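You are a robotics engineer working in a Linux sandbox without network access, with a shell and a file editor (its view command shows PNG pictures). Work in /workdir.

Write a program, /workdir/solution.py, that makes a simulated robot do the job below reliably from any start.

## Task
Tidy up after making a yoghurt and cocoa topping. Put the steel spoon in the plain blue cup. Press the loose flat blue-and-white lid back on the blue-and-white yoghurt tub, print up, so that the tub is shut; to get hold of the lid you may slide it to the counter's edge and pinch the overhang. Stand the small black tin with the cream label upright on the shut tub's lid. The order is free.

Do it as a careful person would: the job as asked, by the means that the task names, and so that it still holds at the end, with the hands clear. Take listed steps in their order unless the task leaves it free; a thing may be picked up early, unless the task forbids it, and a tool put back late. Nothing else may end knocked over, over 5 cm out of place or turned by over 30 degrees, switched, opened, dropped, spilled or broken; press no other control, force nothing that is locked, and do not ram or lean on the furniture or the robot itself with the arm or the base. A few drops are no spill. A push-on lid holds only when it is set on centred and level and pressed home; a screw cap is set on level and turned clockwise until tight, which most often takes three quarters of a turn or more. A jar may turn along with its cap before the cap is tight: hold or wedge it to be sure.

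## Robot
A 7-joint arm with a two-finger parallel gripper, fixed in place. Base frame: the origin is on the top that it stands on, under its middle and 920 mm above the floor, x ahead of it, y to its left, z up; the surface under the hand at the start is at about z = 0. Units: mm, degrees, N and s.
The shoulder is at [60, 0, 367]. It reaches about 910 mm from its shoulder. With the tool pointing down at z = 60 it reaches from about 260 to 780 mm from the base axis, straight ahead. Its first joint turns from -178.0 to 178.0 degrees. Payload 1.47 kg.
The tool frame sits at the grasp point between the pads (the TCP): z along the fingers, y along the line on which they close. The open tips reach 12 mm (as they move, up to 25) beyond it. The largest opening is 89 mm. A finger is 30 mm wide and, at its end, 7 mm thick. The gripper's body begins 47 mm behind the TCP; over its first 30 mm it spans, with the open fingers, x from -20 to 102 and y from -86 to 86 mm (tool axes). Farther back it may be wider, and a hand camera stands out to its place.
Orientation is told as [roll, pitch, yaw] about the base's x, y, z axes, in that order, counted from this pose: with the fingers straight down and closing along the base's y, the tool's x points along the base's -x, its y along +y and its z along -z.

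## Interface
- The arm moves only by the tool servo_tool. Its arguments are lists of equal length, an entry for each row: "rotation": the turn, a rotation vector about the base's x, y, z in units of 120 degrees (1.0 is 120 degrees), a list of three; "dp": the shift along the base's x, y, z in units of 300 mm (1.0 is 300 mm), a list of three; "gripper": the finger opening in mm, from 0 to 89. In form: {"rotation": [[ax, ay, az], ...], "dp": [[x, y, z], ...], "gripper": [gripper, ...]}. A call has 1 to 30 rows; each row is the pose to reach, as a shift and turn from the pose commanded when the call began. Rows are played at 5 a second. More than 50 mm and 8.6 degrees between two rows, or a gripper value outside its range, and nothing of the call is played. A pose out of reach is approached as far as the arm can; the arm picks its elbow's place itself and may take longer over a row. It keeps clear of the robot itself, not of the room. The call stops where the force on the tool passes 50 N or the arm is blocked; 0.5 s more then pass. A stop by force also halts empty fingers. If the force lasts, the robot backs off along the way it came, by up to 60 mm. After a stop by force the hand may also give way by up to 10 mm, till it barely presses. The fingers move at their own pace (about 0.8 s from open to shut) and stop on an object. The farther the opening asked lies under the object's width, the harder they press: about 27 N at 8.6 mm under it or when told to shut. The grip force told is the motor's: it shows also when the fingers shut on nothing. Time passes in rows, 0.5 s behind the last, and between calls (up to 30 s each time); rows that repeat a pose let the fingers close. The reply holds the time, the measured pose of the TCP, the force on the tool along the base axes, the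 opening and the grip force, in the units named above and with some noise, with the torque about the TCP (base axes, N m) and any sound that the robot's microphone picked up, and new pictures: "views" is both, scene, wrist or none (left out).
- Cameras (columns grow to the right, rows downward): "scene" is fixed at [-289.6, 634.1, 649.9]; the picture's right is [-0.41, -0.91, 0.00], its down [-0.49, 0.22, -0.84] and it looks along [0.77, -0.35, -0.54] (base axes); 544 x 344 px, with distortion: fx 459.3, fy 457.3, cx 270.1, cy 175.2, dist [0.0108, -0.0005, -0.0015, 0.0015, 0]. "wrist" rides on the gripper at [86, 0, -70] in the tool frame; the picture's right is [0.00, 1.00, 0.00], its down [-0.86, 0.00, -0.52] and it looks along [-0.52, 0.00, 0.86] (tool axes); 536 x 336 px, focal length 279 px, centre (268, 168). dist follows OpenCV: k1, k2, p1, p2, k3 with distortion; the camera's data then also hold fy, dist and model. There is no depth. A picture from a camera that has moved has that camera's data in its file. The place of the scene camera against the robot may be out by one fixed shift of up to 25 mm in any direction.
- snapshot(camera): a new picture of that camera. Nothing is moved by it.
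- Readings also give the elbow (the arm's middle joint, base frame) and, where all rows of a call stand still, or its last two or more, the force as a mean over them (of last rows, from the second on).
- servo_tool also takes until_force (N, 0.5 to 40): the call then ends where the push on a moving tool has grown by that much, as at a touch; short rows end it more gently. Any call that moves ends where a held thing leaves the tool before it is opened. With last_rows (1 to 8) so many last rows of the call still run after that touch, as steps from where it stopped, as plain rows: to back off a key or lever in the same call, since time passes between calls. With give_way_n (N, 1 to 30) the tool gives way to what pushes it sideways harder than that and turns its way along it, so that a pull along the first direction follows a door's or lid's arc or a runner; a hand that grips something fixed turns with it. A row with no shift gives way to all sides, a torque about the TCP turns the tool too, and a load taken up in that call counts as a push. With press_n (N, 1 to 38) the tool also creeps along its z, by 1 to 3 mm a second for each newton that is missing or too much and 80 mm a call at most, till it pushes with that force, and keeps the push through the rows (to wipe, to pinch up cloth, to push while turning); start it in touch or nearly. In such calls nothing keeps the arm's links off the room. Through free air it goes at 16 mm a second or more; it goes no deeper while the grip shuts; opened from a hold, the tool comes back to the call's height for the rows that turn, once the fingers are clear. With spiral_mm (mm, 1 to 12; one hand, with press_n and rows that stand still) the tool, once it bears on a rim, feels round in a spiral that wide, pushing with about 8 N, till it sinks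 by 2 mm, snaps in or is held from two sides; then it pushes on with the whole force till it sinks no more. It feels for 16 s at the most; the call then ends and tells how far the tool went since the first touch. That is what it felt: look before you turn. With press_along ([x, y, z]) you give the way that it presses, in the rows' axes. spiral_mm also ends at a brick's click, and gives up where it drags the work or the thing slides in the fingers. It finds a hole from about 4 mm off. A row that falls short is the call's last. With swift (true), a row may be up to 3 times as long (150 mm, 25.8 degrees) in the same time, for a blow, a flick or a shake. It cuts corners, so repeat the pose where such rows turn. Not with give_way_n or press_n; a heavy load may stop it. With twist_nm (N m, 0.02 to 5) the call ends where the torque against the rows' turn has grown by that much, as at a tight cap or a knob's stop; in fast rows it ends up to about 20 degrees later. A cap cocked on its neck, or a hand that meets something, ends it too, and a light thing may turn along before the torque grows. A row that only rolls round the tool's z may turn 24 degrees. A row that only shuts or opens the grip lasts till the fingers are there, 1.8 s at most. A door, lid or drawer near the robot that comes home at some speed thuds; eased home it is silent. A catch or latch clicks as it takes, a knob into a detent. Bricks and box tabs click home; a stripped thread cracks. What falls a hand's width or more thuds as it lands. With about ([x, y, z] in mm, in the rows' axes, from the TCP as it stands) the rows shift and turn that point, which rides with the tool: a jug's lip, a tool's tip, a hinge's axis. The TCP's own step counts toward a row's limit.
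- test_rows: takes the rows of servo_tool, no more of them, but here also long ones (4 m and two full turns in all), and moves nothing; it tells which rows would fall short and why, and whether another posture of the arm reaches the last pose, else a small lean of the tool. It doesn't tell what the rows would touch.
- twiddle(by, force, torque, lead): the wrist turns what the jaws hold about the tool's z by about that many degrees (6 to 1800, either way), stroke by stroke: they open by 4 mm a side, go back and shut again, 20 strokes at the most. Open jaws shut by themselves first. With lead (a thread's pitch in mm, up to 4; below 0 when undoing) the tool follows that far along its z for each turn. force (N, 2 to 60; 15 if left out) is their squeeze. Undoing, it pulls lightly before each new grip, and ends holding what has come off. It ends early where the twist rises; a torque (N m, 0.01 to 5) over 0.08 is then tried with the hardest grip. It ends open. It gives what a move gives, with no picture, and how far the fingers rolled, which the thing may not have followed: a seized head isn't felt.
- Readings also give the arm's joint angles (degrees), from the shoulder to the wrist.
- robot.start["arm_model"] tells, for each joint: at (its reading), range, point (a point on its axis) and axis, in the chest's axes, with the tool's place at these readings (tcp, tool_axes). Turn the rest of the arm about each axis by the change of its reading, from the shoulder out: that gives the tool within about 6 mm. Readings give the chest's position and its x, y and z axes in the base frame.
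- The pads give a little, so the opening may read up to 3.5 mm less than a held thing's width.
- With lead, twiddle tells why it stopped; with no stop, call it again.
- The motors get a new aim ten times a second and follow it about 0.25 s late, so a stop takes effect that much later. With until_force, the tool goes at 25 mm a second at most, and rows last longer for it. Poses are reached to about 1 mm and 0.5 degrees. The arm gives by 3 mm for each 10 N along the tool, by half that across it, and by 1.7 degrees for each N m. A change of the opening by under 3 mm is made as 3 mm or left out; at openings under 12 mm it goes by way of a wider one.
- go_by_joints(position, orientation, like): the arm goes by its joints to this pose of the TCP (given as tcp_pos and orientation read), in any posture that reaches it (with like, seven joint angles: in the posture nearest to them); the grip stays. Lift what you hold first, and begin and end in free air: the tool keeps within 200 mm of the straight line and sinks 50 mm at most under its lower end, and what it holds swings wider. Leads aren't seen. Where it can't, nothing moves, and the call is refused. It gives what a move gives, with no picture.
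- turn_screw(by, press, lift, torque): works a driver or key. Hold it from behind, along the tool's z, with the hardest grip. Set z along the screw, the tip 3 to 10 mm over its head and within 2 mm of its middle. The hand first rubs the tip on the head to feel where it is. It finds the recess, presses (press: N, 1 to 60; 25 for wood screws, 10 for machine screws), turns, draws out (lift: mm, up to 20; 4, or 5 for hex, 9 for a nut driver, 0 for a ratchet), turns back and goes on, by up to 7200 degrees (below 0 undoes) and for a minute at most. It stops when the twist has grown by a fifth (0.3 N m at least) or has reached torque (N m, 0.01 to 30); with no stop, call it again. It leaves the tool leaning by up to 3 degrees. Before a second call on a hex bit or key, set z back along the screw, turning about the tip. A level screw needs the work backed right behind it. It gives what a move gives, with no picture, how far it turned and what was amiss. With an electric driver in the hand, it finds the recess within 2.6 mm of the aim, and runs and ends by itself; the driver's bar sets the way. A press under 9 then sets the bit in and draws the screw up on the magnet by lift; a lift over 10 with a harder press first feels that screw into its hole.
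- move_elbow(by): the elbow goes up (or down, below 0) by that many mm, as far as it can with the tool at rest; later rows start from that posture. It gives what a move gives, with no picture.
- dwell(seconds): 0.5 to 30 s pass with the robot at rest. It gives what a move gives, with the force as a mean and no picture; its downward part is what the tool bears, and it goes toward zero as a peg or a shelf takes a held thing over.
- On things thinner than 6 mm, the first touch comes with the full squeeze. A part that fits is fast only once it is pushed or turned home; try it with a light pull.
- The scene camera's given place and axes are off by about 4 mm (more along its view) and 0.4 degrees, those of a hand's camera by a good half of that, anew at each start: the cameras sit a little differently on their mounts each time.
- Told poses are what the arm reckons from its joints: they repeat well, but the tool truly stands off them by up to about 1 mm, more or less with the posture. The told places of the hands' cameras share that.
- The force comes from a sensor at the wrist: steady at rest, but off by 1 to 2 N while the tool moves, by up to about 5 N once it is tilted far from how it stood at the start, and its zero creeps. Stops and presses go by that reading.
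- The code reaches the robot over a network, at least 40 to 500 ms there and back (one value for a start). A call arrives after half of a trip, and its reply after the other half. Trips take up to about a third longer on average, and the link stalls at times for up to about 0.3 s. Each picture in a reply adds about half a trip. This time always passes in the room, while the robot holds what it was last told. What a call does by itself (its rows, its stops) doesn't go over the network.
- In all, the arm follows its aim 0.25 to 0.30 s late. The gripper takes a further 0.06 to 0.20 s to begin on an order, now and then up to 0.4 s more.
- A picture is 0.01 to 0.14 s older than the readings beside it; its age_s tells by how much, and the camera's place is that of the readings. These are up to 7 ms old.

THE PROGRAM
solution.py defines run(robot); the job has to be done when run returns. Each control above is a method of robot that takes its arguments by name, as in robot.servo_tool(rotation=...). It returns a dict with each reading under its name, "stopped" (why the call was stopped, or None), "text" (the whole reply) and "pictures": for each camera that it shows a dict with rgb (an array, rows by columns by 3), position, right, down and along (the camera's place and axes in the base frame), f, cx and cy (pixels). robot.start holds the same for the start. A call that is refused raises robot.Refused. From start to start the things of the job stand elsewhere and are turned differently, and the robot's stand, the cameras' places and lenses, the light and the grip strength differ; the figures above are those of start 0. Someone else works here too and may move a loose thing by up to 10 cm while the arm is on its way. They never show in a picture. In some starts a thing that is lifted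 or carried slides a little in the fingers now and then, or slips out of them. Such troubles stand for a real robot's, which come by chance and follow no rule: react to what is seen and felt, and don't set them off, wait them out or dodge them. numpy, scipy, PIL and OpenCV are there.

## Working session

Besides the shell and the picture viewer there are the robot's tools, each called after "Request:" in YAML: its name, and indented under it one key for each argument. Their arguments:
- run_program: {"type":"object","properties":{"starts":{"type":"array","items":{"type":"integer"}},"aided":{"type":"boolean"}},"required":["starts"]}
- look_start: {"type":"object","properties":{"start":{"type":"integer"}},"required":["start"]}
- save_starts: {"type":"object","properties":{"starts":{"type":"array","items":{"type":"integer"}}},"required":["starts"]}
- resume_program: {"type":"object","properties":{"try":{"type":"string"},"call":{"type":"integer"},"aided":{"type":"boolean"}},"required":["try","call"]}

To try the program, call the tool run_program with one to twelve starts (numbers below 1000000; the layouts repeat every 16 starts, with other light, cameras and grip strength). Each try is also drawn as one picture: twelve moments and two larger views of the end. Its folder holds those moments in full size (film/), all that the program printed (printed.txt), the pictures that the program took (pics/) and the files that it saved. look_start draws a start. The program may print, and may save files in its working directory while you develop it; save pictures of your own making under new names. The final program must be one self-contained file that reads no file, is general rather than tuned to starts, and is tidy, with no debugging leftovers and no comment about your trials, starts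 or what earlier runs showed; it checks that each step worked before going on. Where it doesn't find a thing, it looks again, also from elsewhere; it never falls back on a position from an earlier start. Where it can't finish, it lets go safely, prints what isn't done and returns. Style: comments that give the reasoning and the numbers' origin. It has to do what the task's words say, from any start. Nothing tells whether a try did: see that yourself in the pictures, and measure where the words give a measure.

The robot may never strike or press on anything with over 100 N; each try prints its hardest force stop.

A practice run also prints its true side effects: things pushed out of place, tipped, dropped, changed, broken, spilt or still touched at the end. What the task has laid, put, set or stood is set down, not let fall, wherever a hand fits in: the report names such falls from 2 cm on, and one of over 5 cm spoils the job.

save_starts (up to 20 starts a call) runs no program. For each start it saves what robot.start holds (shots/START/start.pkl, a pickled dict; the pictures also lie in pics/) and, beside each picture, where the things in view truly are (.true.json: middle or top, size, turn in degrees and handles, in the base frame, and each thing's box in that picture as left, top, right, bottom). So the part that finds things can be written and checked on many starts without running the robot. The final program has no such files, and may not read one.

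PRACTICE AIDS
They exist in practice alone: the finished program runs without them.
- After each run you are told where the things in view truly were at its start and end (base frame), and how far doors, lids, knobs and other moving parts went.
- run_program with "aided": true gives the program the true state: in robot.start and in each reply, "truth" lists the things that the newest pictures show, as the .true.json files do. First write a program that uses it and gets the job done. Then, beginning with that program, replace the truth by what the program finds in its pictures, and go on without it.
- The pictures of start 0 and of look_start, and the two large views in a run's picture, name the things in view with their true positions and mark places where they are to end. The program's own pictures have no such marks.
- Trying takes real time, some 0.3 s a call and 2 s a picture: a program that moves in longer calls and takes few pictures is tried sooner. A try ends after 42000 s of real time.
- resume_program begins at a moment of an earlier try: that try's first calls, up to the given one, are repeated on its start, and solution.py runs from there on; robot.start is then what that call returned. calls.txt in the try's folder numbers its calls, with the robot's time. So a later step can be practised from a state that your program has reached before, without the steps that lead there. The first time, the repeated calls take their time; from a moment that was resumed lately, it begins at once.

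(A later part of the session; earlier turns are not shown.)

```bash
cd /workdir; cat src/2_vision.py
```

```text
# -------------------------------------------------------------------------------------- seeing

class Picture:
    """A picture with its camera. `grey` is brightness; `blue` is above 0 for blue, below for brown."""

    def __init__(self, data):
        self.told = np.array(data["position"], float), np.array([data["right"], data["down"], data["along"]], float)
        self.eye, self.axes = self.told
        self.focal = np.array([data["f"], data.get("fy", data["f"])], float)
        self.centre = np.array([data["cx"], data["cy"]], float)
        rgb = np.asarray(data["rgb"], np.float32) / 255
        if "dist" in data:
            lens = np.diag([*self.focal, 1.0])
            lens[:2, 2] = self.centre
            rgb = cv2.undistort(rgb, lens, np.array(data["dist"], float))
        # Most of what is bright here is white, so the brightest 4 % show the colour cast.
        cast = np.median(rgb[rgb.min(2) >= np.percentile(rgb.min(2), 96)], 0) + 0.01
        red, _, blue = np.moveaxis(cv2.GaussianBlur(rgb, (0, 0), 0.6) * cast.mean() / cast, 2, 0)
        self.grey, self.blue = rgb.mean(2), (blue - red) / (blue + red + 0.15)

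    def correct(self, error):
        """Allows for the camera's error on its mount: a shift and a turn in its own axes."""
        eye, axes = self.told
        self.eye, self.axes = eye + error[:3] @ axes, Rotation.from_rotvec(error[3:], degrees=True).as_matrix() @ axes
        return self

    def pixels(self, X):
        local = (X - self.eye) @ self.axes.T
        return self.centre + self.focal * local[..., :2] / np.maximum(local[..., 2:], 1e-3)

    def on_level(self, pixels, z):
        """Where the rays through these pixels come down to the height z."""
        rays = (pixels - self.centre) / self.focal @ self.axes[:2] + self.axes[2]
        return self.eye + rays * (z - self.eye[2]) / np.minimum(rays[..., 2:], -1e-3)

    def read(self, channel, X):
        """The channel's values at the points X; NaN outside the picture and behind the fingers."""
        pixels = self.pixels(X).astype(np.float32).reshape(-1, 2)
        sheet = np.pad(pixels, ((0, 128 - len(pixels) % 128), (0, 0))).reshape(-1, 128, 2)
        values = cv2.remap(channel, sheet, None, cv2.INTER_LINEAR, borderValue=np.nan)
        return values.ravel()[:len(pixels)].reshape(X.shape[:-1])

    def cover(self, centres, radii):
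        """The pixels within the convex outline of these balls."""
        rims = centres[:, None] + np.asarray(radii)[:, None, None] * (AROUND @ self.axes)
        outline = np.clip(self.pixels(rims.reshape(-1, 3)), -3000, 3000).astype(np.int32)
        return cv2.fillConvexPoly(np.zeros(self.grey.shape, np.uint8), cv2.convexHull(outline), 1) > 0

    def grain(self, X):
        """The size of a pixel at X."""
        return (X - self.eye) @ self.axes[2] / self.focal[0]

    def slant(self, X):
        return np.degrees(np.arctan2(apart(X, self.eye), self.eye[2] - X[2]))


AROUND = heading(np.arange(0, 360, 15.0))


def ramp(value, low, high):
    return np.clip((value - low) / (high - low), 0, 1)


def contrast(a, b):
    """How much brighter a is than b, whatever the exposure."""
    return (a - b) / (a + b + 0.1)


def share(evidence, least=0.5):
    """Mean of the evidence that is in view. Less than the share `least` in view counts as against."""
    return np.nansum(evidence, -1) / np.maximum(np.isfinite(evidence).sum(-1), least * evidence.shape[-1])


def ring(picture, channel, centres, radius, drop=0.0):
    """Values round level circles. The side that faces the camera is taken `drop` lower."""
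    X = centres[:, None] + np.reshape(radius, (-1, 1, 1)) * AROUND
    X[..., 2] -= drop * (((picture.eye - X) * AROUND).sum(-1) > 0)
    return picture.read(channel, X)


def skyline(picture, centres, radius, directions=AROUND):
    """1 where a rim stands against the background, NaN where the wall under it shows instead."""
    towards = (picture.eye - centres) @ directions.T - radius
    return np.where(towards < 0.1 * (picture.eye[2] - centres[:, 2:]), 1.0, np.nan)


def lid_look(picture, c):
    """A white label within a blue ring that ends at the lid's edge."""
    label, band, beyond = (ring(picture, picture.blue, c, r, drop) for r, drop in ((28, 0), (40, 0), (55, LID_H)))
    lit = contrast(ring(picture, picture.grey, c, 28), ring(picture, picture.grey, c, 40))
    return share(ramp(band - label, 0.02, 0.1) * ramp(lit, 0, 0.05), 0.7) * ramp(share(ramp(band - beyond, 0, 0.08)), 0.3, 0.7)


def underside_look(picture, c):
    """A plain blue disc."""
    blue = np.minimum.reduce([ring(picture, picture.blue, c, r) for r in (12, 28, 40)])
    return share(ramp(blue - ring(picture, picture.blue, c, 55, LID_H), 0.05, 0.2) * ramp(blue, 0.1, 0.25), 0.7)


def vessel_look(picture, c, radius):
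    """How well a white opening of this radius shows, and how much of its rim is blue."""
    margin, sky = np.maximum(2 * picture.grain(c), 2.5), skyline(picture, c, radius)
    inner, outer = (ring(picture, picture.grey, c, radius + way * margin) for way in (-1, 1))
    edge = share(ramp(contrast(inner, outer), 0.05, 0.25) * sky, 0.45)
    hollow = ring(picture, picture.grey, c, 0.75 * radius)
    filled = share(ramp(contrast(hollow, np.nanmedian(outer, 1)[:, None]), -0.1, 0.1))
    rim = np.fmax.reduce([ring(picture, picture.blue, c, radius + way * margin) for way in (-1, -0.5, 0, 0.5, 1)])
    inside = ring(picture, picture.blue, c, radius - 2.5 * margin)
    return edge * filled * (share(ramp(inside, 0.05, 0.15)) < 0.2), share(ramp(rim - inside, 0.06, 0.12) * sky, 0.4)


def tub_look(picture, c):
    white, blue_rim = vessel_look(picture, c, TUB_R)
    return white * (1 - ramp(blue_rim, 0.25, 0.6))


def cup_look(picture, c):
    white, blue_rim = vessel_look(picture, c, CUP_INNER_R)
    return white * ramp(blue_rim, 0.25, 0.6)


def tin_look(picture, c):
    """The brown knob on the black cap."""
    knob, round_it = (ring(picture, picture.blue, c, r, 8) for r in (0.6 * KNOB_R, 1.4 * KNOB_R))
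    lit = np.nanmedian(ring(picture, picture.grey, c, 0.5 * KNOB_R), 1)[:, None]
    cap = ring(picture, picture.grey, c - (KNOB_H - CAP_H) * UP, 0.8 * CAP_R)
    return share(ramp(round_it - knob, 0.04, 0.18) * ramp(-knob, 0.08, 0.16), 0.8) * share(ramp(contrast(lit, cap), -0.05, 0.12))


def best_places(picture, look, z, near=None, within=np.inf, count=4):
    """The places at height z where a look fits best, as (score, place); every other pixel is tried."""
    v, u = np.mgrid[0:picture.grey.shape[0]:2, 0:picture.grey.shape[1]:2]
    places = picture.on_level(np.stack([u, v], -1), z)
    tried = (cv2.dilate(np.nan_to_num(picture.grey), np.ones((41, 41)))[v, u] > 0.12) & (np.linalg.norm(places - picture.eye, axis=-1) < 1500)
    if near is not None:
        tried &= np.linalg.norm((places - near)[..., :2], axis=-1) < within
    scores = np.zeros(u.shape)
    scores[tried] = look(picture, places[tried])
    scores = ndimage.gaussian_filter(scores, 0.4)
    peaks = (scores == ndimage.maximum_filter(scores, 9)) & (scores > 0.15)
    return sorted(zip(scores[peaks], places[peaks]), key=lambda peak: -peak[0])[:count]


def steepest_fall(picture, channel, starts, ways, reach):
    """How far along each way, within +-reach, the channel falls fastest. NaN where it does not."""
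    steps = np.linspace(-reach, reach, 33)
    values = picture.read(channel, starts[:, None] + steps[:, None] * ways[..., None, :])
    fall = -ndimage.gaussian_filter1d(values, 2.0, order=1, mode="nearest")
    fall = np.where(np.isfinite(fall).all(1, keepdims=True), fall, 0)
    peak = fall.max(1, keepdims=True)
    weight = np.maximum(fall - 0.6 * peak, 0) * (np.abs(steps - steps[fall.argmax(1), None]) < reach / 2)
    clear = (peak[:, 0] > max(0.25 * np.percentile(peak, 75), 0.002)) & (fall[:, [0, -1]].max(1) < 0.7 * peak[:, 0])
    return np.where(clear, weight @ steps / (weight.sum(1) + 1e-12), np.nan)


def fit_circle(picture, channel, centre, radius, drop=0.0, only_skyline=False):
    """Fits a level circle to where the channel falls outwards: its centre, radius and support.

    The radius is free where the edge shows all round; else it is held to the one given.
    """
    ways = heading(np.arange(0, 360, 4.0))
    size = radius
    for reach in (5, 3.5, 3.5):
        grain = picture.grain(centre)
        X = centre + size * ways
        X[:, 2] -= drop * (((picture.eye - X) * ways).sum(1) > 0)
        found = steepest_fall(picture, channel, X, ways, reach * grain)
        if only_skyline:
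            found *= skyline(picture, centre[None], radius, ways)[0]
        seen = np.isfinite(found)
        if seen.sum() < 20:
            return centre, size, 0.0
        points = (X + found[:, None] * ways)[seen, :2]
        hold = 0.1 if np.linalg.norm(ways[seen].mean(0)) < 0.35 else 1.0
        fit = least_squares(lambda c: np.append(np.linalg.norm(points - c[:2], axis=1) - c[2], [hold * (c[2] - radius)] * 20),
                            [*centre[:2], size], loss="soft_l1", f_scale=0.3 * grain)
        centre, size = at(fit.x, centre[2]), fit.x[2]
    return centre, size, (np.abs(fit.fun[:len(points)]) < grain).sum() / len(ways)


def tangent_normals(picture, centre, axis, radius):
    """The outward directions of the two sides at which the camera's rays graze a round body."""
    ahead = np.cross(axis, np.cross(centre - picture.eye, axis))
    sine = radius / np.linalg.norm(ahead)
    return [side * np.sqrt(1 - sine ** 2) * np.cross(axis, unit(ahead)) - sine * unit(ahead) for side in (1, -1)]


def slopes(picture, channel, starts, way):
    """The channel's rise per mm along a way, from each start, at the steps of SCAN."""
    values = picture.read(channel, starts[:, None] + SCAN[:, None] * way)
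    return ndimage.gaussian_filter1d(values, 2.0, order=1, mode="nearest") / (SCAN[1] - SCAN[0])


SCAN = np.arange(-9, 9.1, 0.25)


Sighting = namedtuple("Sighting", "score p way", defaults=(None,))


def see_lid(picture, levels=(LID_H, SHUT_H), **where):
    """The lid on the counter or on the tub: its label has the right size at one height only.

    Its way is that of its print: down, should it have turned over in a fall.
    """
    for z in levels:
        for score, p in best_places(picture, lid_look, z - LABEL_SUNK, **where):
            p, radius, support = fit_circle(picture, picture.grey, p, LABEL_R)
            yield Sighting(score * ramp(support, 0.2, 0.5) * (1 - ramp(abs(radius / LABEL_R - 1), 0.06, 0.12)), at(p, z), UP)
    for score, p in best_places(picture, underside_look, LID_H, **where):
        p, radius, support = fit_circle(picture, picture.blue * picture.grey, p, LID_R - 1, drop=LID_H)
        yield Sighting(score * ramp(support, 0.3, 0.6) * (1 - ramp(abs(radius / LID_R - 1), 0.06, 0.1)), p, -UP)


def see_vessel(picture, look, z, radius, where):
    """The rim is thin, so the look is judged anew where the circle has come to fit."""
    for _, p in best_places(picture, look, z, **where):
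        p, size, support = fit_circle(picture, picture.grey, p, radius, only_skyline=True)
        yield Sighting(look(picture, p[None])[0] * ramp(support, 0.15, 0.4) * (1 - ramp(abs(size / radius - 1), 0.055, 0.09)), p)


def see_tub(picture, **where):
    return see_vessel(picture, tub_look, TUB_H, TUB_R, where)


def see_cup(picture, **where):
    return see_vessel(picture, cup_look, CUP_H, CUP_INNER_R, where)


def see_tin(picture, levels=(KNOB_H, SHUT_H + KNOB_H), **where):
    for z in levels:
        for score, p in best_places(picture, tin_look, z, **where):
            p, radius, support = fit_circle(picture, -picture.blue * picture.grey, p, KNOB_R, drop=6)
            yield Sighting(score * ramp(support, 0.2, 0.5) * (1 - ramp(abs(radius / KNOB_R - 1), 0.15, 0.25)), p)


def tub_stands_at(picture, tub):
    """Whether both sides of the tub's outline show within 4 mm of where they should.

    A side is a line along which the colour changes all the way: print, and things behind the
    tub, change it only here and there. The wall tapers from a radius of 45 to 36 at the foot.
    """
    for normal in tangent_normals(picture, tub, UP, TUB_R - 3):
        line = tub + TUB_R * normal - np.arange(8.0, 80, 2)[:, None] * (UP + 0.082 * normal)
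        change = np.hypot(slopes(picture, np.sqrt(picture.grey), line, normal), slopes(picture, picture.blue, line, normal) / 2)
        if not (np.nanmedian(change, 0)[np.abs(SCAN) < 4] > 0.025).any():
            return False
    return True


Hold = namedtuple("Hold", "middle droop")     # of the pinched lid: in the tool frame, and in degrees


def see_held_lid(picture, p, R):
    """How the lid sits in the fingers, from its blue far end; None if that does not show.

    The camera sees it edge on. It may have drooped, or swung sideways about the pinch.
    """
    droops = np.arange(-10, 25, 0.5)
    aheads = np.cos(np.radians(droops))[:, None] * R[:, 2] - np.sin(np.radians(droops))[:, None] * np.sign(R[2, 1]) * R[:, 1]
    axes = np.cross(aheads, R[:, 0])
    middles = p + (tip_reach(LID_H) - PINCH_DEPTH) * R[:, 2] + LID_R * aheads
    across = (middles + 36 * R[:, 0] + 10 * aheads)[:, None] + np.arange(-6, 6.1)[:, None] * axes[:, None]
    blue = np.nan_to_num(ramp(picture.read(picture.blue, across), 0.08, 0.25)).mean(1)
    k = int(round(np.average(np.arange(len(droops)), weights=np.maximum(blue - 0.7 * blue.max(), 1e-9))))
    far = max(tangent_normals(picture, middles[k], axes[k], SKIRT_R), key=lambda normal: normal @ R[:, 0])
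    end = middles[k] + SKIRT_R * far + np.arange(-2, 2.1)[:, None] * axes[k]
    fall = np.nan_to_num(-slopes(picture, picture.blue, end, far).mean(0))
    if blue.max() < 0.6 or fall.max() < 0.05:
        return None
    swing = SCAN[fall.argmax()]
    swing -= np.clip(swing, -1.5, 1.5)      # that much is the camera's own error
    return Hold((middles[k] - p) @ R + [swing, 0, 0], droops[k])


def ridge(left, middle, right):
    return ramp(contrast(middle, np.maximum(left, right)), 0.03, 0.2)


def bright_strips(picture, middle, half):
    """The middles and ways of the strips, as wide and long as the spoon's handle, that show best."""
    steps = np.arange(-half, half + 1, 2.0)
    size, centre = len(steps), (len(steps) - 1) / 2
    plan = picture.read(picture.grey, middle + np.stack(np.broadcast_arrays(steps, steps[:, None], 0), -1))
    found = []
    for az in range(0, 180, 3):
        turn = cv2.getRotationMatrix2D((centre, centre), az, 1)
        turned = cv2.warpAffine(plan, turn, (size, size), borderValue=np.nan)
        strip = cv2.blur(np.nan_to_num(ridge(np.roll(turned, 4, 0), turned, np.roll(turned, -4, 0))), (61, 3))
        _, score, _, (u, v) = cv2.minMaxLoc(strip)
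        found.append((score, middle + steps[u] * heading(az) + steps[v] * heading(az + 90), heading(az)))
    peaks = [b for a, b, c in zip(found[-1:] + found, found, found[1:] + found) if b[0] >= max(a[0], c[0], 0.3)]
    return [peak[1:] for peak in sorted(peaks, key=lambda peak: -peak[0])[:5]]


def see_spoon(picture, near=None, within=380.0):
    """The handle is a bright strip, with a free end and a bowl. Gives the bowl and the handle's way.

    The handle is looked for first, because the bowl mirrors the room and may hardly show.
    """
    middle = picture.on_level(picture.centre, HANDLE_Z) if near is None else at(near, HANDLE_Z)
    for p, way in bright_strips(picture, middle, within + SPOON_L):
        line, across = p + np.arange(-60, 61, 4)[:, None] * way, np.cross(UP, way)
        left, right = (steepest_fall(picture, picture.grey, line + side * HANDLE_W / 2, side, 6) for side in (across, -across))
        good = np.abs(left + right) < 3
        if good.sum() < 12:
            continue
        middles = (line + (left - right)[:, None] / 2 * across)[good, :2].astype(np.float32)
        line = cv2.fitLine(middles, cv2.DIST_HUBER, 1, 0.01, 0.01)[:, 0]
        p, way = at(line[2:], HANDLE_Z), at(line[:2], 0)
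        for way in (way, -way):
            bowls = p - np.arange(40, 140)[:, None] * way
            strip = bowls[:, None] + np.arange(BOWL_R + 3, SPOON_L - BOWL_R + 19, 2)[:, None] * way
            strip = ridge(*(picture.read(picture.grey, strip + side * HANDLE_W * across) for side in (-1, 0, 1)))
            handle, end = share(strip[:, :-10], 0.8), share(strip[:, -15:-10]) * (1 - share(strip[:, -8:]))
            inner, outer = (ring(picture, picture.grey, at(UP, BOWL_Z - HANDLE_Z) + bowls, BOWL_R + r) for r in (-4, 4))
            bowl = share(ramp(contrast(inner, outer), 0.03, 0.25), 0.8)
            scores = handle * (0.2 + 0.25 * end + 0.55 * ramp(bowl, 0.1, 0.8))
            k = ndimage.gaussian_filter1d(scores, 1.5).argmax()
            if near is None or apart(bowls[k], near) < within:
                yield Sighting(scores[k], bowls[k], way)


def see_handle_in_cup(picture, cup):
    """The way in which the spoon's handle stands out over the cup's rim, or None.

    It must differ from what shows on both sides of it, inside the rim as well as outside. Against
    the cup's white wall it differs half as much at least. Glare and shadows score under 0.07.
    """
    ways, out = heading(np.arange(360.0))[:, None], np.arange(-20, 31, 2)[:, None]
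    scores = []
    for slope in (1.2, 1.5, 1.9):       # it leans at 50 to 62 degrees
        line = cup + (CUP_R + out) * ways + slope * out * UP
        left, middle, right = (np.array([picture.read(channel, line + aside * np.cross(UP, ways))
                                         for channel in (np.sqrt(picture.grey), picture.blue / 2)]) for aside in (-7.5, 0, 7.5))
        stands_out = np.nan_to_num(np.sqrt(np.maximum(((middle - left) * (middle - right)).sum(0), 0)))
        scores.append(np.minimum(2 * stands_out[:, :10].mean(1), np.percentile(stands_out[:, 12:], 35, axis=1)))
    scores = np.max(scores, 0)
    return ways[scores.argmax(), 0] if scores.max() > 0.1 else None


def best(sightings, least=0.45):
    """The best of some sightings, or None if none is good."""
    return max((s for s in sightings if s.score >= least), key=lambda s: s.score, default=None)


class Edge:
    """The counter's front edge, and the stretch of it along which open floor was seen."""

    def __init__(self, pictures, lid):
        # Coarse: of the lines near the lid, the one with most dark counter before bright floor.
        outward = heading(np.arange(0, 360, 2.0))[:, None, None]
        distance = np.arange(0, 260, 3.0)[:, None, None]
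        X = at(lid, 0) + distance * outward + np.arange(-240, 241, 20)[:, None] * np.cross(UP, outward)
        votes = 0
        for picture in pictures:
            near, far = (contrast(*(picture.read(picture.grey, X + side * outward) for side in sides))
                         for sides in ((5, -5), (45, -25)))
            over_counter = ((X[:, :, :1] - picture.eye) * outward).sum(-1) > 20   # else the doors show
            votes = votes + np.nansum(ramp(near, 0.02, 0.2) * ramp(far, 0.02, 0.2) * over_counter, -1)
        i, j = np.unravel_index(votes.argmax(), votes.shape)
        self.point, self.inward = X[i, j, 12], -outward[i, 0, 0]
        if votes[i, j] < 5:
            raise Trouble("the counter's edge does not show")
        pictures = [picture for picture in pictures if self.inside(picture.eye) > 20]
        for reach in (9, 5):
            line = self.point + np.arange(-300, 301, 6)[:, None] * self.along
            found = np.concatenate([line + steepest_fall(picture, picture.grey, line, self.inward, reach)[:, None] * self.inward
                                    for picture in pictures])
            found = found[np.isfinite(found[:, 0]), :2].astype(np.float32)
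            fit = cv2.fitLine(found, cv2.DIST_L1, 0, 0.01, 0.01)[:, 0]
            normal = at((-fit[1], fit[0]), 0)
            self.inward = normal * np.sign(normal @ self.inward)
            self.point = self.point + ((at(fit[2:], 0) - self.point) @ self.inward) * self.inward
        # The aisle reaches as far along the edge as the floor shows beyond it.
        steps = np.arange(-700, 701, 10)
        X = self.point + steps[:, None, None] * self.along - np.arange(10, 70, 10)[:, None] * self.inward
        grey = np.fmax.reduce([np.median(picture.read(picture.grey, X), 1) for picture in pictures])
        self.floor_grey = np.nanpercentile(grey, 75)
        floor = grey > 0.55 * self.floor_grey
        runs = ndimage.label(ndimage.binary_closing(floor | np.isnan(grey), np.ones(7), border_value=1))[0]
        self.span = steps[floor & (runs == np.bincount(runs[floor]).argmax())][[0, -1]]

    @property
    def along(self):
        return np.cross(UP, self.inward)

    def inside(self, X):
        return (X - self.point) @ self.inward

    def into_aisle(self, X):
        along = (X - self.point) @ self.along
        return np.minimum(-self.inside(X), np.minimum(along - self.span[0], self.span[1] - along))


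def blur(image, width):
    return cv2.GaussianBlur(image, (0, 0), width)


class Clutter:
    """Where other things stand, as a map of the counter.

    The wall and bright things stand where no picture sees the dark counter. Black things do not
    show that way, but they hide the counter's cloudy pattern, on which all views of it agree.
    """
    CELL, HEIGHT = 3.0, 240.0

    def __init__(self, edge):
        self.corner, self.axes = edge.point - 840 * edge.along, np.array([edge.inward, edge.along])
        self.X = self.corner + self.CELL * np.moveaxis(np.indices((240, 560)), 0, -1) @ self.axes
        self.dark_grey = 0.3 * edge.floor_grey
        self.bright = np.zeros((2, *self.X.shape[:2]), int)     # counted at two heights
        self.dark = (edge.inside(self.X) < 100) | (self.bright > 0)
        self.bare = edge.inside(self.X) < 100
        self.patterns = []
        self.field = np.full(self.bare.shape, 500.0)

    def add(self, picture, cylinders):
        """Adds a picture, less the parts of it that show these known cylinders."""
        grey = picture.grey.copy()
        for c, radius, top in cylinders:
            hoops = np.concatenate([at(c, z) + radius * AROUND for z in (0, top)])
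            grey[picture.cover(hoops, [4.0] * len(hoops))] = np.nan
            self.bare |= np.linalg.norm(self.X - at(c, 0), axis=-1) < radius + 20
        plain = ndimage.grey_closing(np.nan_to_num(grey), 5) + 0 * grey      # wipes out print and grout
        values = np.array([picture.read(plain, self.X + z * UP) for z in (12, 28)])
        self.dark |= values < self.dark_grey
        self.bright += values >= self.dark_grey
        # The pattern: details of 5 to 20 mm, brought to an even strength.
        plan = np.log(picture.read(blur(grey, 0.7), self.X) + 0.02)
        seen, plan = np.isfinite(plan).astype(np.float32), np.nan_to_num(plan)
        detail = seen * (blur(plan, 0.8) / (blur(seen, 0.8) + 1e-6) - blur(plan, 3.5) / (blur(seen, 3.5) + 1e-6))
        detail /= np.sqrt(blur(detail ** 2, 2.5) + 1e-5)
        for eye, other, other_seen in self.patterns:
            if np.linalg.norm(eye - picture.eye) > 80:
                both = seen * other_seen
                likeness = blur(detail * other, 5) / np.sqrt(blur(detail ** 2 * both, 5) * blur(other ** 2 * both, 5) + 1e-6)
                self.bare |= (likeness > 0.68) & (blur(both, 5) > 0.6)
        self.patterns.append((picture.eye, detail, seen))

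    def update(self):
        """Drops the specks that glare and chance leave, and works out the distances."""
        def blobs(mask, width):
            core = ndimage.distance_transform_edt(mask) * self.CELL > width / 2
            return (ndimage.distance_transform_edt(~core) * self.CELL <= width / 2) & core.any()

        # A thing's foot looks alike from all sides too, which makes it seem 15 mm smaller.
        hidden = ndimage.binary_dilation(blobs(~blobs(self.bare, 24), 90), iterations=int(15 / self.CELL))
        solid = hidden | blobs((~self.dark & (self.bright >= 2)).all(0), 30)
        self.field = self.CELL * (ndimage.distance_transform_edt(~solid) - ndimage.distance_transform_edt(solid))

    def gap(self, X):
        cells = np.moveaxis((X - self.corner) @ self.axes.T / self.CELL, -1, 0)
        sideways = ndimage.map_coordinates(self.field, cells, order=1, mode="nearest")
        return outside(sideways, X[..., 2] - self.HEIGHT)


def camera_error(pictures, lids):
    """The wrist camera's error on its mount, from sightings of the lid; None if they disagree.

    The label must come out at one place and at its true size, give or take a common blur. The
    weights are the spreads that the robot's description gives: some 3 mm and 0.3 degrees.
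    """
    seen = []
    for picture, lid in zip(pictures, lids):
        label, radius, _ = fit_circle(picture, picture.grey, lid - LABEL_SUNK * UP, LABEL_R)
        seen.append([*picture.pixels(label), radius / picture.grain(label)])

    def misfit(x):
        label, blur = at(x[7:], LID_H - LABEL_SUNK), x[6]
        meant = [[*picture.correct(x[:6]).pixels(label), LABEL_R / picture.grain(label) + blur] for picture in pictures]
        return np.append(np.subtract(meant, seen) / [0.35, 0.35, 0.1], x[:7] / [3, 3, 5, 0.3, 0.3, 0.3, 0.5])

    fit = least_squares(misfit, [0, 0, 0, 0, 0, 0, 0, *lids[0][:2]])
    return fit.x[:6] if np.abs(fit.fun[:-7]).max() < 5 else None
```

```bash
cd /workdir; cat src/3_plan.py src/4_routes.py
```

```text
# ------------------------------------------------------------------------------------ planning

# A stop of a route. `near` names what the fingers and their load are meant to come close to on
# the way there, and `load` gives balls (x, y, z, radius) round the held thing, in the tool frame.
Stop = namedtuple("Stop", "p R opening near load", defaults=(OPEN, (), ()))
Route = namedtuple("Route", "stops price choice", defaults=((),))
# A plan has the joint angles at its two ends and, if it fetches a thing, the route that puts it down.
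Plan = namedtuple("Plan", "cost route first last sequel", defaults=(None,))

# Balls (x, y, z, radius) round the hand in the tool frame, as measured on it: its body, the camera
# with its strut, the box on its back and the wrist with its plug.
BODY = [(0, side * y, z, r) for y, z, r in ((29, -68, 25), (24, -100, 30), (18, -132, 34)) for side in (-1, 0, 1)]
BODY += [(93, 0, -83, 21), (58, 0, -108, 12)] + [(-43, y, z, 18) for y in (-7, 7) for z in (-95, -107)]
BODY += [(0, -42, -163, 13)] + [(0, 0, z, 41) for z in (-170, -205, -240)] + [(20 * c, 20 * s, -282, 28) for c, s, _ in AROUND[::6]]


def finger_balls(opening):
    """Balls round the fingers and their knuckles, which swing out and back as they open."""
    tip, half = tip_reach(opening), opening / 2
    knuckle = [np.interp(opening, [0, 50, OPEN], track) for track in ([43, 63, 74], [-46, -55, -68])]
    balls = [(x, half + 5, tip - back, 7) for x in (-8, 8) for back in (7, 20, 33, 46)]
    balls += [(0, half + 18, tip - 58, 13), (0, *knuckle, 13)]
    return [(x, side * y, z, r) for x, y, z, r in balls for side in (-1, 1)]


def arm_balls(points, axes):
    """Balls round the last joints' housings and the forearm, with their radii."""
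    wrist, elbow = points[:, 5], points[:, 3]
    centres = [points[:, 6], wrist + 30 * axes[:, 5], wrist - 30 * axes[:, 5]]
    centres += [wrist + share * (elbow - wrist) for share in (0.2, 0.4, 0.6, 0.8, 1.0)]
    return np.stack(centres, 1), np.array([44, 46, 46, 52, 62, 70, 70, 70.0])


def outside(sideways, above):
    """Distance from a solid, given those from its side and its top; below zero inside it."""
    return np.hypot(np.maximum(sideways, 0), np.maximum(above, 0)) + np.minimum(np.maximum(sideways, above), 0)


class Room:
    """What is known to stand about: the job's things, the counter and other clutter."""

    def __init__(self):
        self.things = {}     # name -> upright cylinders (centre, radius, top)
        self.edge = None
        self.clutter = None
        self.bumps = []      # poses at which the hand met something unforeseen

    def gaps(self, X):
        """Distance of the points X from each solid, by name."""
        x, y, z = np.moveaxis(X, -1, 0)
        gaps = {name: np.min([outside(np.hypot(x - c[0], y - c[1]) - r, z - top) for c, r, top in parts], 0)
                for name, parts in self.things.items()}
        # The robot's own stand, a plate 100 mm high, and its column up to the shoulder.
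        gaps["stand"] = np.minimum(outside(np.maximum(np.abs(x) - 160, np.abs(y - 35) - 190), z - 100),
                                   outside(np.hypot(x - 60, y) - 110, z - 450))
        gaps["counter"] = z if self.edge is None else outside(self.edge.into_aisle(X), z)
        if self.edge is not None:
            gaps["wall"] = COUNTER_DEPTH - self.edge.inside(X)
        return gaps

    def risk(self, X, radii, exempt=0, near=()):
        """Terms of the cost of a stack of ball sets; the first `exempt` balls may touch `near`."""
        terms = {}
        for name, gap in self.gaps(X).items():
            gap = (gap - radii)[:, exempt * (name in near):].min(1)
            terms[name] = np.where(gap > 1, 30 * np.exp(-np.maximum(gap, 0) / 10), np.inf)
        if self.clutter is not None:    # it is taken for larger than it is, so a slight overlap may pass
            gap = (self.clutter.gap(X) - radii).min(1)
            terms["clutter"] = np.where(gap > -35, 25 * np.exp(-np.maximum(gap, 0) / 14) + 3 * np.maximum(-gap, 0), np.inf)
        return terms


class Planner:
    """Ranks routes by clearance, by ease of reach and by their own price."""

    def __init__(self, kinematics, room):
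        self.kin, self.room = kinematics, room

    @staticmethod
    def sample(routes):
        """Poses of all routes side by side, 35 mm and 12 degrees apart at most, each with its stop."""
        legs = [(np.array([s.p for s in stops]), np.array([s.R for s in stops]), stops[0])
                for stops in zip(*(route.stops for route in routes))]
        samples = [legs[0]]
        for a, b in zip(legs, legs[1:]):
            count = int(max(np.linalg.norm(b[0] - a[0], axis=1).max() / 35, angle_between(a[1], b[1]).max() / 12)) + 1
            samples += [(*blend(a, b, (i + 1) / count), b[2]) for i in range(count)]
        return samples

    def hand_risk(self, p, R, stop):
        free = [*stop.load, *finger_balls(stop.opening)]
        balls = np.array(free + BODY, float)
        terms = self.room.risk(p[:, None] + balls[:, :3] @ R.transpose(0, 2, 1), balls[:, 3], len(free), stop.near)
        for i, bump in enumerate(self.room.bumps):
            terms[i] = 60.0 * (np.linalg.norm(p - bump.p, axis=1) < 50) * (angle_between(R, bump.R) < 18)
        return terms

    @staticmethod
    def worst(terms_along_the_way):
        return sum(np.max([terms[name] for terms in terms_along_the_way], 0) for name in terms_along_the_way[0])

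    def rank(self, routes, q_now, by_joints):
        """The possible routes as plans, best first.

        With by_joints the first stop is reached in any posture; else it is where the arm stands.
        """
        samples = self.sample(routes)
        cost = self.worst([self.hand_risk(*sample) for sample in samples]) + [route.price for route in routes]
        which = np.flatnonzero(np.isfinite(cost))
        if by_joints and len(which):
            which, q = self.postures(which, samples[0], q_now)
        else:
            q = np.tile(q_now, (len(which), 1))
        if not len(which):
            return []
        first, travel = q, np.abs(q - q_now).sum(1) / 4
        if by_joints:       # the robot may take another way than this even swing, so it rules nothing out
            swing = [self.kin.forward(q_now + share * (first - q_now))[:2] for share in (0.2, 0.35, 0.5, 0.65, 0.8)]
            travel += np.minimum(self.worst([self.hand_risk(p, R, Stop(p, R)) for p, R in swing]), 60)
        terms = []
        for p, R, _ in samples:
            last = q
            q, miss, agility = self.kin.solve(q, p[which], R[which], 5)
            travel = travel + np.abs(q - last).sum(1) / 2
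            margin = np.degrees(np.minimum(q - self.kin.limits[:, 0], self.kin.limits[:, 1] - q).min(1))
            terms.append(self.room.risk(*arm_balls(*self.kin.forward(q)[2:])))
            terms[-1].update(reach=np.where(miss < 2, 0.5 / (agility + 0.01), np.inf), limits=30 * np.exp(-margin / 8))
        total = cost[which] + travel + self.worst(terms)
        return [Plan(total[i], routes[which[i]], first[i], q[i]) for i in np.argsort(total) if np.isfinite(total[i])]

    def postures(self, which, entry, q_now):
        """The distinct elbow-up postures in which the arm reaches the routes' first stops."""
        guesses = self.kin.guesses(entry[0][which])
        which = np.repeat(which, guesses.shape[1])
        q, miss, _ = self.kin.solve(guesses.reshape(-1, 7), entry[0][which], entry[1][which], 26, raise_elbow=20)
        good = (miss < 2) & (np.abs(q[:, 2]) < 0.5)
        which, q = which[good], q[good]
        distinct = np.unique(np.column_stack([which, np.round(q / 0.3)]), axis=0, return_index=True)[1]
        return which[distinct], q[distinct]


def view_routes(target, height, shoulder):
    """Poses from which the wrist camera, at this height, looks at the target: best straight down."""
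    away = azimuth(target - shoulder)
    routes = []
    for slant in (0, 8, 16, 24, 32, 40):
        camera = at(target - heading(away) * np.tan(np.radians(slant)) * (height - target[2]), height)
        tip = Rotation.from_rotvec(heading(away - 90) * np.radians(slant)).as_matrix()
        for yaw in range(-150, 181, 30):
            R = tip @ leaning(away + yaw, CAMERA_LEAN)
            routes.append(Route([Stop(camera - R @ CAMERA_AT, R)], slant / 2 + abs(yaw) / 60))
    return routes


# -------------------------------------------------------------------------------------- routes

OVERHANG_AT = 21.0    # the lid's middle this far inside the edge: it lies safe and juts out by 28
PINCH_DEPTH = 9.0     # a finger is only 7 mm thick for its first 13 mm, and that must clear the rim
LID_DIP = 8.0         # far side down, so that it reaches the rim before the lower finger does
TIN_GRIP = np.array([8.0, 57.0])    # TCP short of the tin's axis, and its height: pads under the cap
SPOON_GRIP = 103.0    # from the bowl's middle: the fingers stay over the cup's rim
SPOON_OPENING = 30.0


def shapes(name, sighting):
    """A thing as upright cylinders. A cup with a way has the spoon leaning that way in it."""
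    p = sighting.p
    if name == "spoon":
        handle = [(p + along * sighting.way, 7.0, SPOON_H) for along in np.arange(25, SPOON_L - BOWL_R, 10.5)]
        return [(p, BOWL_R, SPOON_H)] + handle
    if name == "tin":
        return [(p, CAP_R, p[2] - KNOB_H + CAP_H), (p, KNOB_R, p[2])]
    if name == "cup" and sighting.way is not None:
        return [(p, CUP_R, CUP_H)] + [(p + (CUP_R + out) * sighting.way, 10.0, CUP_H + 15 + 1.5 * out) for out in (0, 12, 24, 36)]
    return [(p, {"lid": LID_R, "tub": TUB_R, "cup": CUP_R}[name], p[2])]


def lid_balls(hold):
    """The pinched lid, which lies about square to the tool's y."""
    return [(*(hold.middle + [41 * c, 0, 41 * s]), 9) for c, s, _ in AROUND[::2]]


def push_stops(lid, az, length, lean):
    """Two finger tips behind the lid push it like a V, which keeps it from running off sideways.

    Leaning over the lid takes the hand's body away from whatever stands behind it.
    """
    way, upright, R, opening = heading(az), leaning(az, 0), leaning(az, -lean), 70.0
    # The pads' front corners run 3 mm over the counter and bear on the lid 35 mm to each side.
    behind = np.sqrt(LID_R ** 2 - (opening / 2) ** 2) + (LID_H - 3) * np.tan(np.radians(lean))
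    start = at(lid - behind * way, 3) - R @ [FINGER_W / 2, 0, tip_reach(opening)]
    load = [(*((at(lid, 5) + 41 * side - start) @ R), 9) for side in AROUND[::2]]
    goal, back = start + length * way, (6 + lean / 4) * way
    low = [(start - 8 * way - 25 * R[:, 2], ()), (start - 8 * way, ()), (goal, load), (goal - back, ()), (goal - back + 25 * UP, ())]
    before, after = ([Stop(at(p - 20 * way, z), upright, opening) for z in (TRAVEL_Z, 135)] for p in (lid, lid + length * way))
    return before + [Stop(p, R, opening, ("lid", "counter"), balls) for p, balls in low] + after[::-1]


MEANT_HOLD = Hold(np.array([0, 0, LID_R - PINCH_DEPTH + tip_reach(LID_H)]), 0.0)


def pinch_stops(lid, az, side, inwards):
    """Down in the aisle, on to the overhang, and soon back over the counter in case the lid slips.

    A lid that lies print down is then rolled over, with the camera passing above the hand.
    """
    way, R = heading(az), lying(az, side)
    grip = at(lid.p, LID_H / 2) - R @ MEANT_HOLD.middle
    before = [Stop(at(grip - back * way, z), R, 40.0, ("lid",))
              for back, z in ((40, TRAVEL_Z), (40, 125), (40, LID_H / 2), (0, LID_H / 2))]
    lifted = [(0, 22, R), (inwards, 70, R), (inwards, 215, R)]
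    if lid.way[2] < 0:
        lifted += [(inwards, 215, leaning(az, 90)), (inwards, 215, lying(az, -side))]
    return before + [Stop(at(grip + ahead * way, z), R, LID_H, ("lid", "counter"), lid_balls(MEANT_HOLD))
                     for ahead, z, R in lifted]


def cover_stops(tub, az, side, hold):
    """The lid comes down dipping and a little too far, so that its far skirt passes the rim, and is
    drawn back a little. The lower finger is then drawn out from under the near side."""
    way, level, dipping = heading(az), lying(az, side), lying(az, side, LID_DIP - hold.droop)
    # At this height the far skirt is 2.5 mm under the rim and the lower finger 2 mm over it.
    low = TUB_H - 2.5 + LID_H / 2 + LID_R * np.sin(np.radians(LID_DIP))
    carried = [Stop(at(tub + ahead * way, z) - R @ hold.middle, R, LID_H, ("lid", "tub"), lid_balls(hold))
               for ahead, z, R in ((-100, 215, level), (0, 185, level), (3.2, low + 20, dipping),
                                   (3.2, low, dipping), (1.5, low, dipping))]
    free = carried[-1].p + 2.0 * UP     # half of the fingers' opening: the lower one stays where it is
    out = free - 26 * way + 3 * UP
    return carried + [Stop(p, dipping, 14.0, ("lid", "tub")) for p in (free, out, out - 17 * way + 40 * UP, at(out - 32 * way, TRAVEL_Z))]


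def press_stops(lid, az, tilt):
    """The lowest edge of the shut finger tips comes down on the lid's middle."""
    R = leaning(az, tilt)
    touch = lid - R @ [-FINGER_W / 2, 0, tip_reach(0)]
    back = heading(az) * tilt
    return [Stop(p, R, 0.0, ("lid", "tub")) for p in (at(touch - 2 * back, TRAVEL_Z), touch + 70 * UP - back, touch + 12 * UP, touch)]


def tin_balls(tilt):
    """The held tin, in the frame of a tool that leans by this much."""
    return [(*(leaning(0, tilt).T @ [TIN_GRIP[0], 0, z - TIN_GRIP[1]]), CAP_R) for z in (28, 60)]


def tin_stops(tin, az, tilt, carry_z):
    """Takes the tin by its body, from the side and above: the knob would only lift its loose cap."""
    R, opening = leaning(az, tilt), 84.0
    grip = at(tin - TIN_GRIP[0] * heading(az), TIN_GRIP[1])
    before = grip - 80 * R[:, 2]
    approach = [Stop(p, R, opening) for p in (at(before - 40 * heading(az), TRAVEL_Z), before + 20 * UP, grip - 50 * R[:, 2])]
    lifted = [Stop(p, R, 2 * TIN_R, ("tin", "counter"), tin_balls(tilt)) for p in (grip + 30 * UP, at(grip - 20 * heading(az), carry_z))]
    return approach + [Stop(grip, R, opening, ("tin",))] + lifted


def stack_stops(lid, az, tilt, carry_z):
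    """Sets the tin down on the lid's middle, and draws the open fingers back along themselves."""
    R, way = leaning(az, tilt), heading(az)
    down = at(lid - TIN_GRIP[0] * way, lid[2] + TIN_GRIP[1])
    carried = [Stop(p, R, 2 * TIN_R, ("tin", "lid", "tub"), tin_balls(tilt))
               for p in (at(down - 60 * way, carry_z), down + 45 * UP, down)]
    away = down - 85 * R[:, 2]
    return carried + [Stop(p, R, OPEN, ("tin",)) for p in (away, at(away - 20 * way, TRAVEL_Z + 30))]


def spoon_stops(spoon, askew, carry_z):
    """Takes the handle from above, with the camera towards its end: tilting then lowers the bowl."""
    R = leaning(azimuth(spoon.way) + askew, 0)
    grip = at(spoon.p + SPOON_GRIP * spoon.way, tip_reach(SPOON_OPENING) + 1)
    approach = [Stop(p, R, SPOON_OPENING, ("spoon", "counter"))
                for p in (at(grip - 10 * spoon.way, TRAVEL_Z), at(grip - 10 * spoon.way, 170), grip + 42 * UP, grip)]
    return approach + [Stop(at(grip, carry_z), R, 4.0, ("spoon", "counter"), SPOON_BALLS)]


BOWL_HELD = np.array([-SPOON_GRIP, 0.0, 18.0])      # in the tool frame; it lay on the counter so
SPOON_BALLS = [(*BOWL_HELD, BOWL_R)] + [(x, 0, 22, 7) for x in (-70, -45, -20, 25, 45)]


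def dip_stops(cup, az, tilt, aside, carry_z):
    """Stops short and aside, where the camera sees the cup past the spoon. Then lowers the bowl to
    the cup's floor, with the handle almost at the rim, where it will lean."""
    R, way = leaning(az, tilt), heading(az)
    down = at(cup - 5 * way, CUP_FLOOR + BOWL_R) - R @ BOWL_HELD
    carried = [Stop(p, R, 4.0, ("spoon", "cup"), SPOON_BALLS)
               for p in (at(down - 130 * way + aside * R[:, 1], carry_z), down + 100 * UP + 5 * way, down + 25 * UP, down)]
    away = down - 45 * R[:, 2]
    return carried + [Stop(p, R, SPOON_OPENING, ("spoon",)) for p in (away, at(away - 30 * way, TRAVEL_Z))]


def routes_for(stops, thing, choices, price=lambda *choice: 0.0):
    return [Route(stops(thing, *choice), price(*choice), choice) for choice in choices]
```

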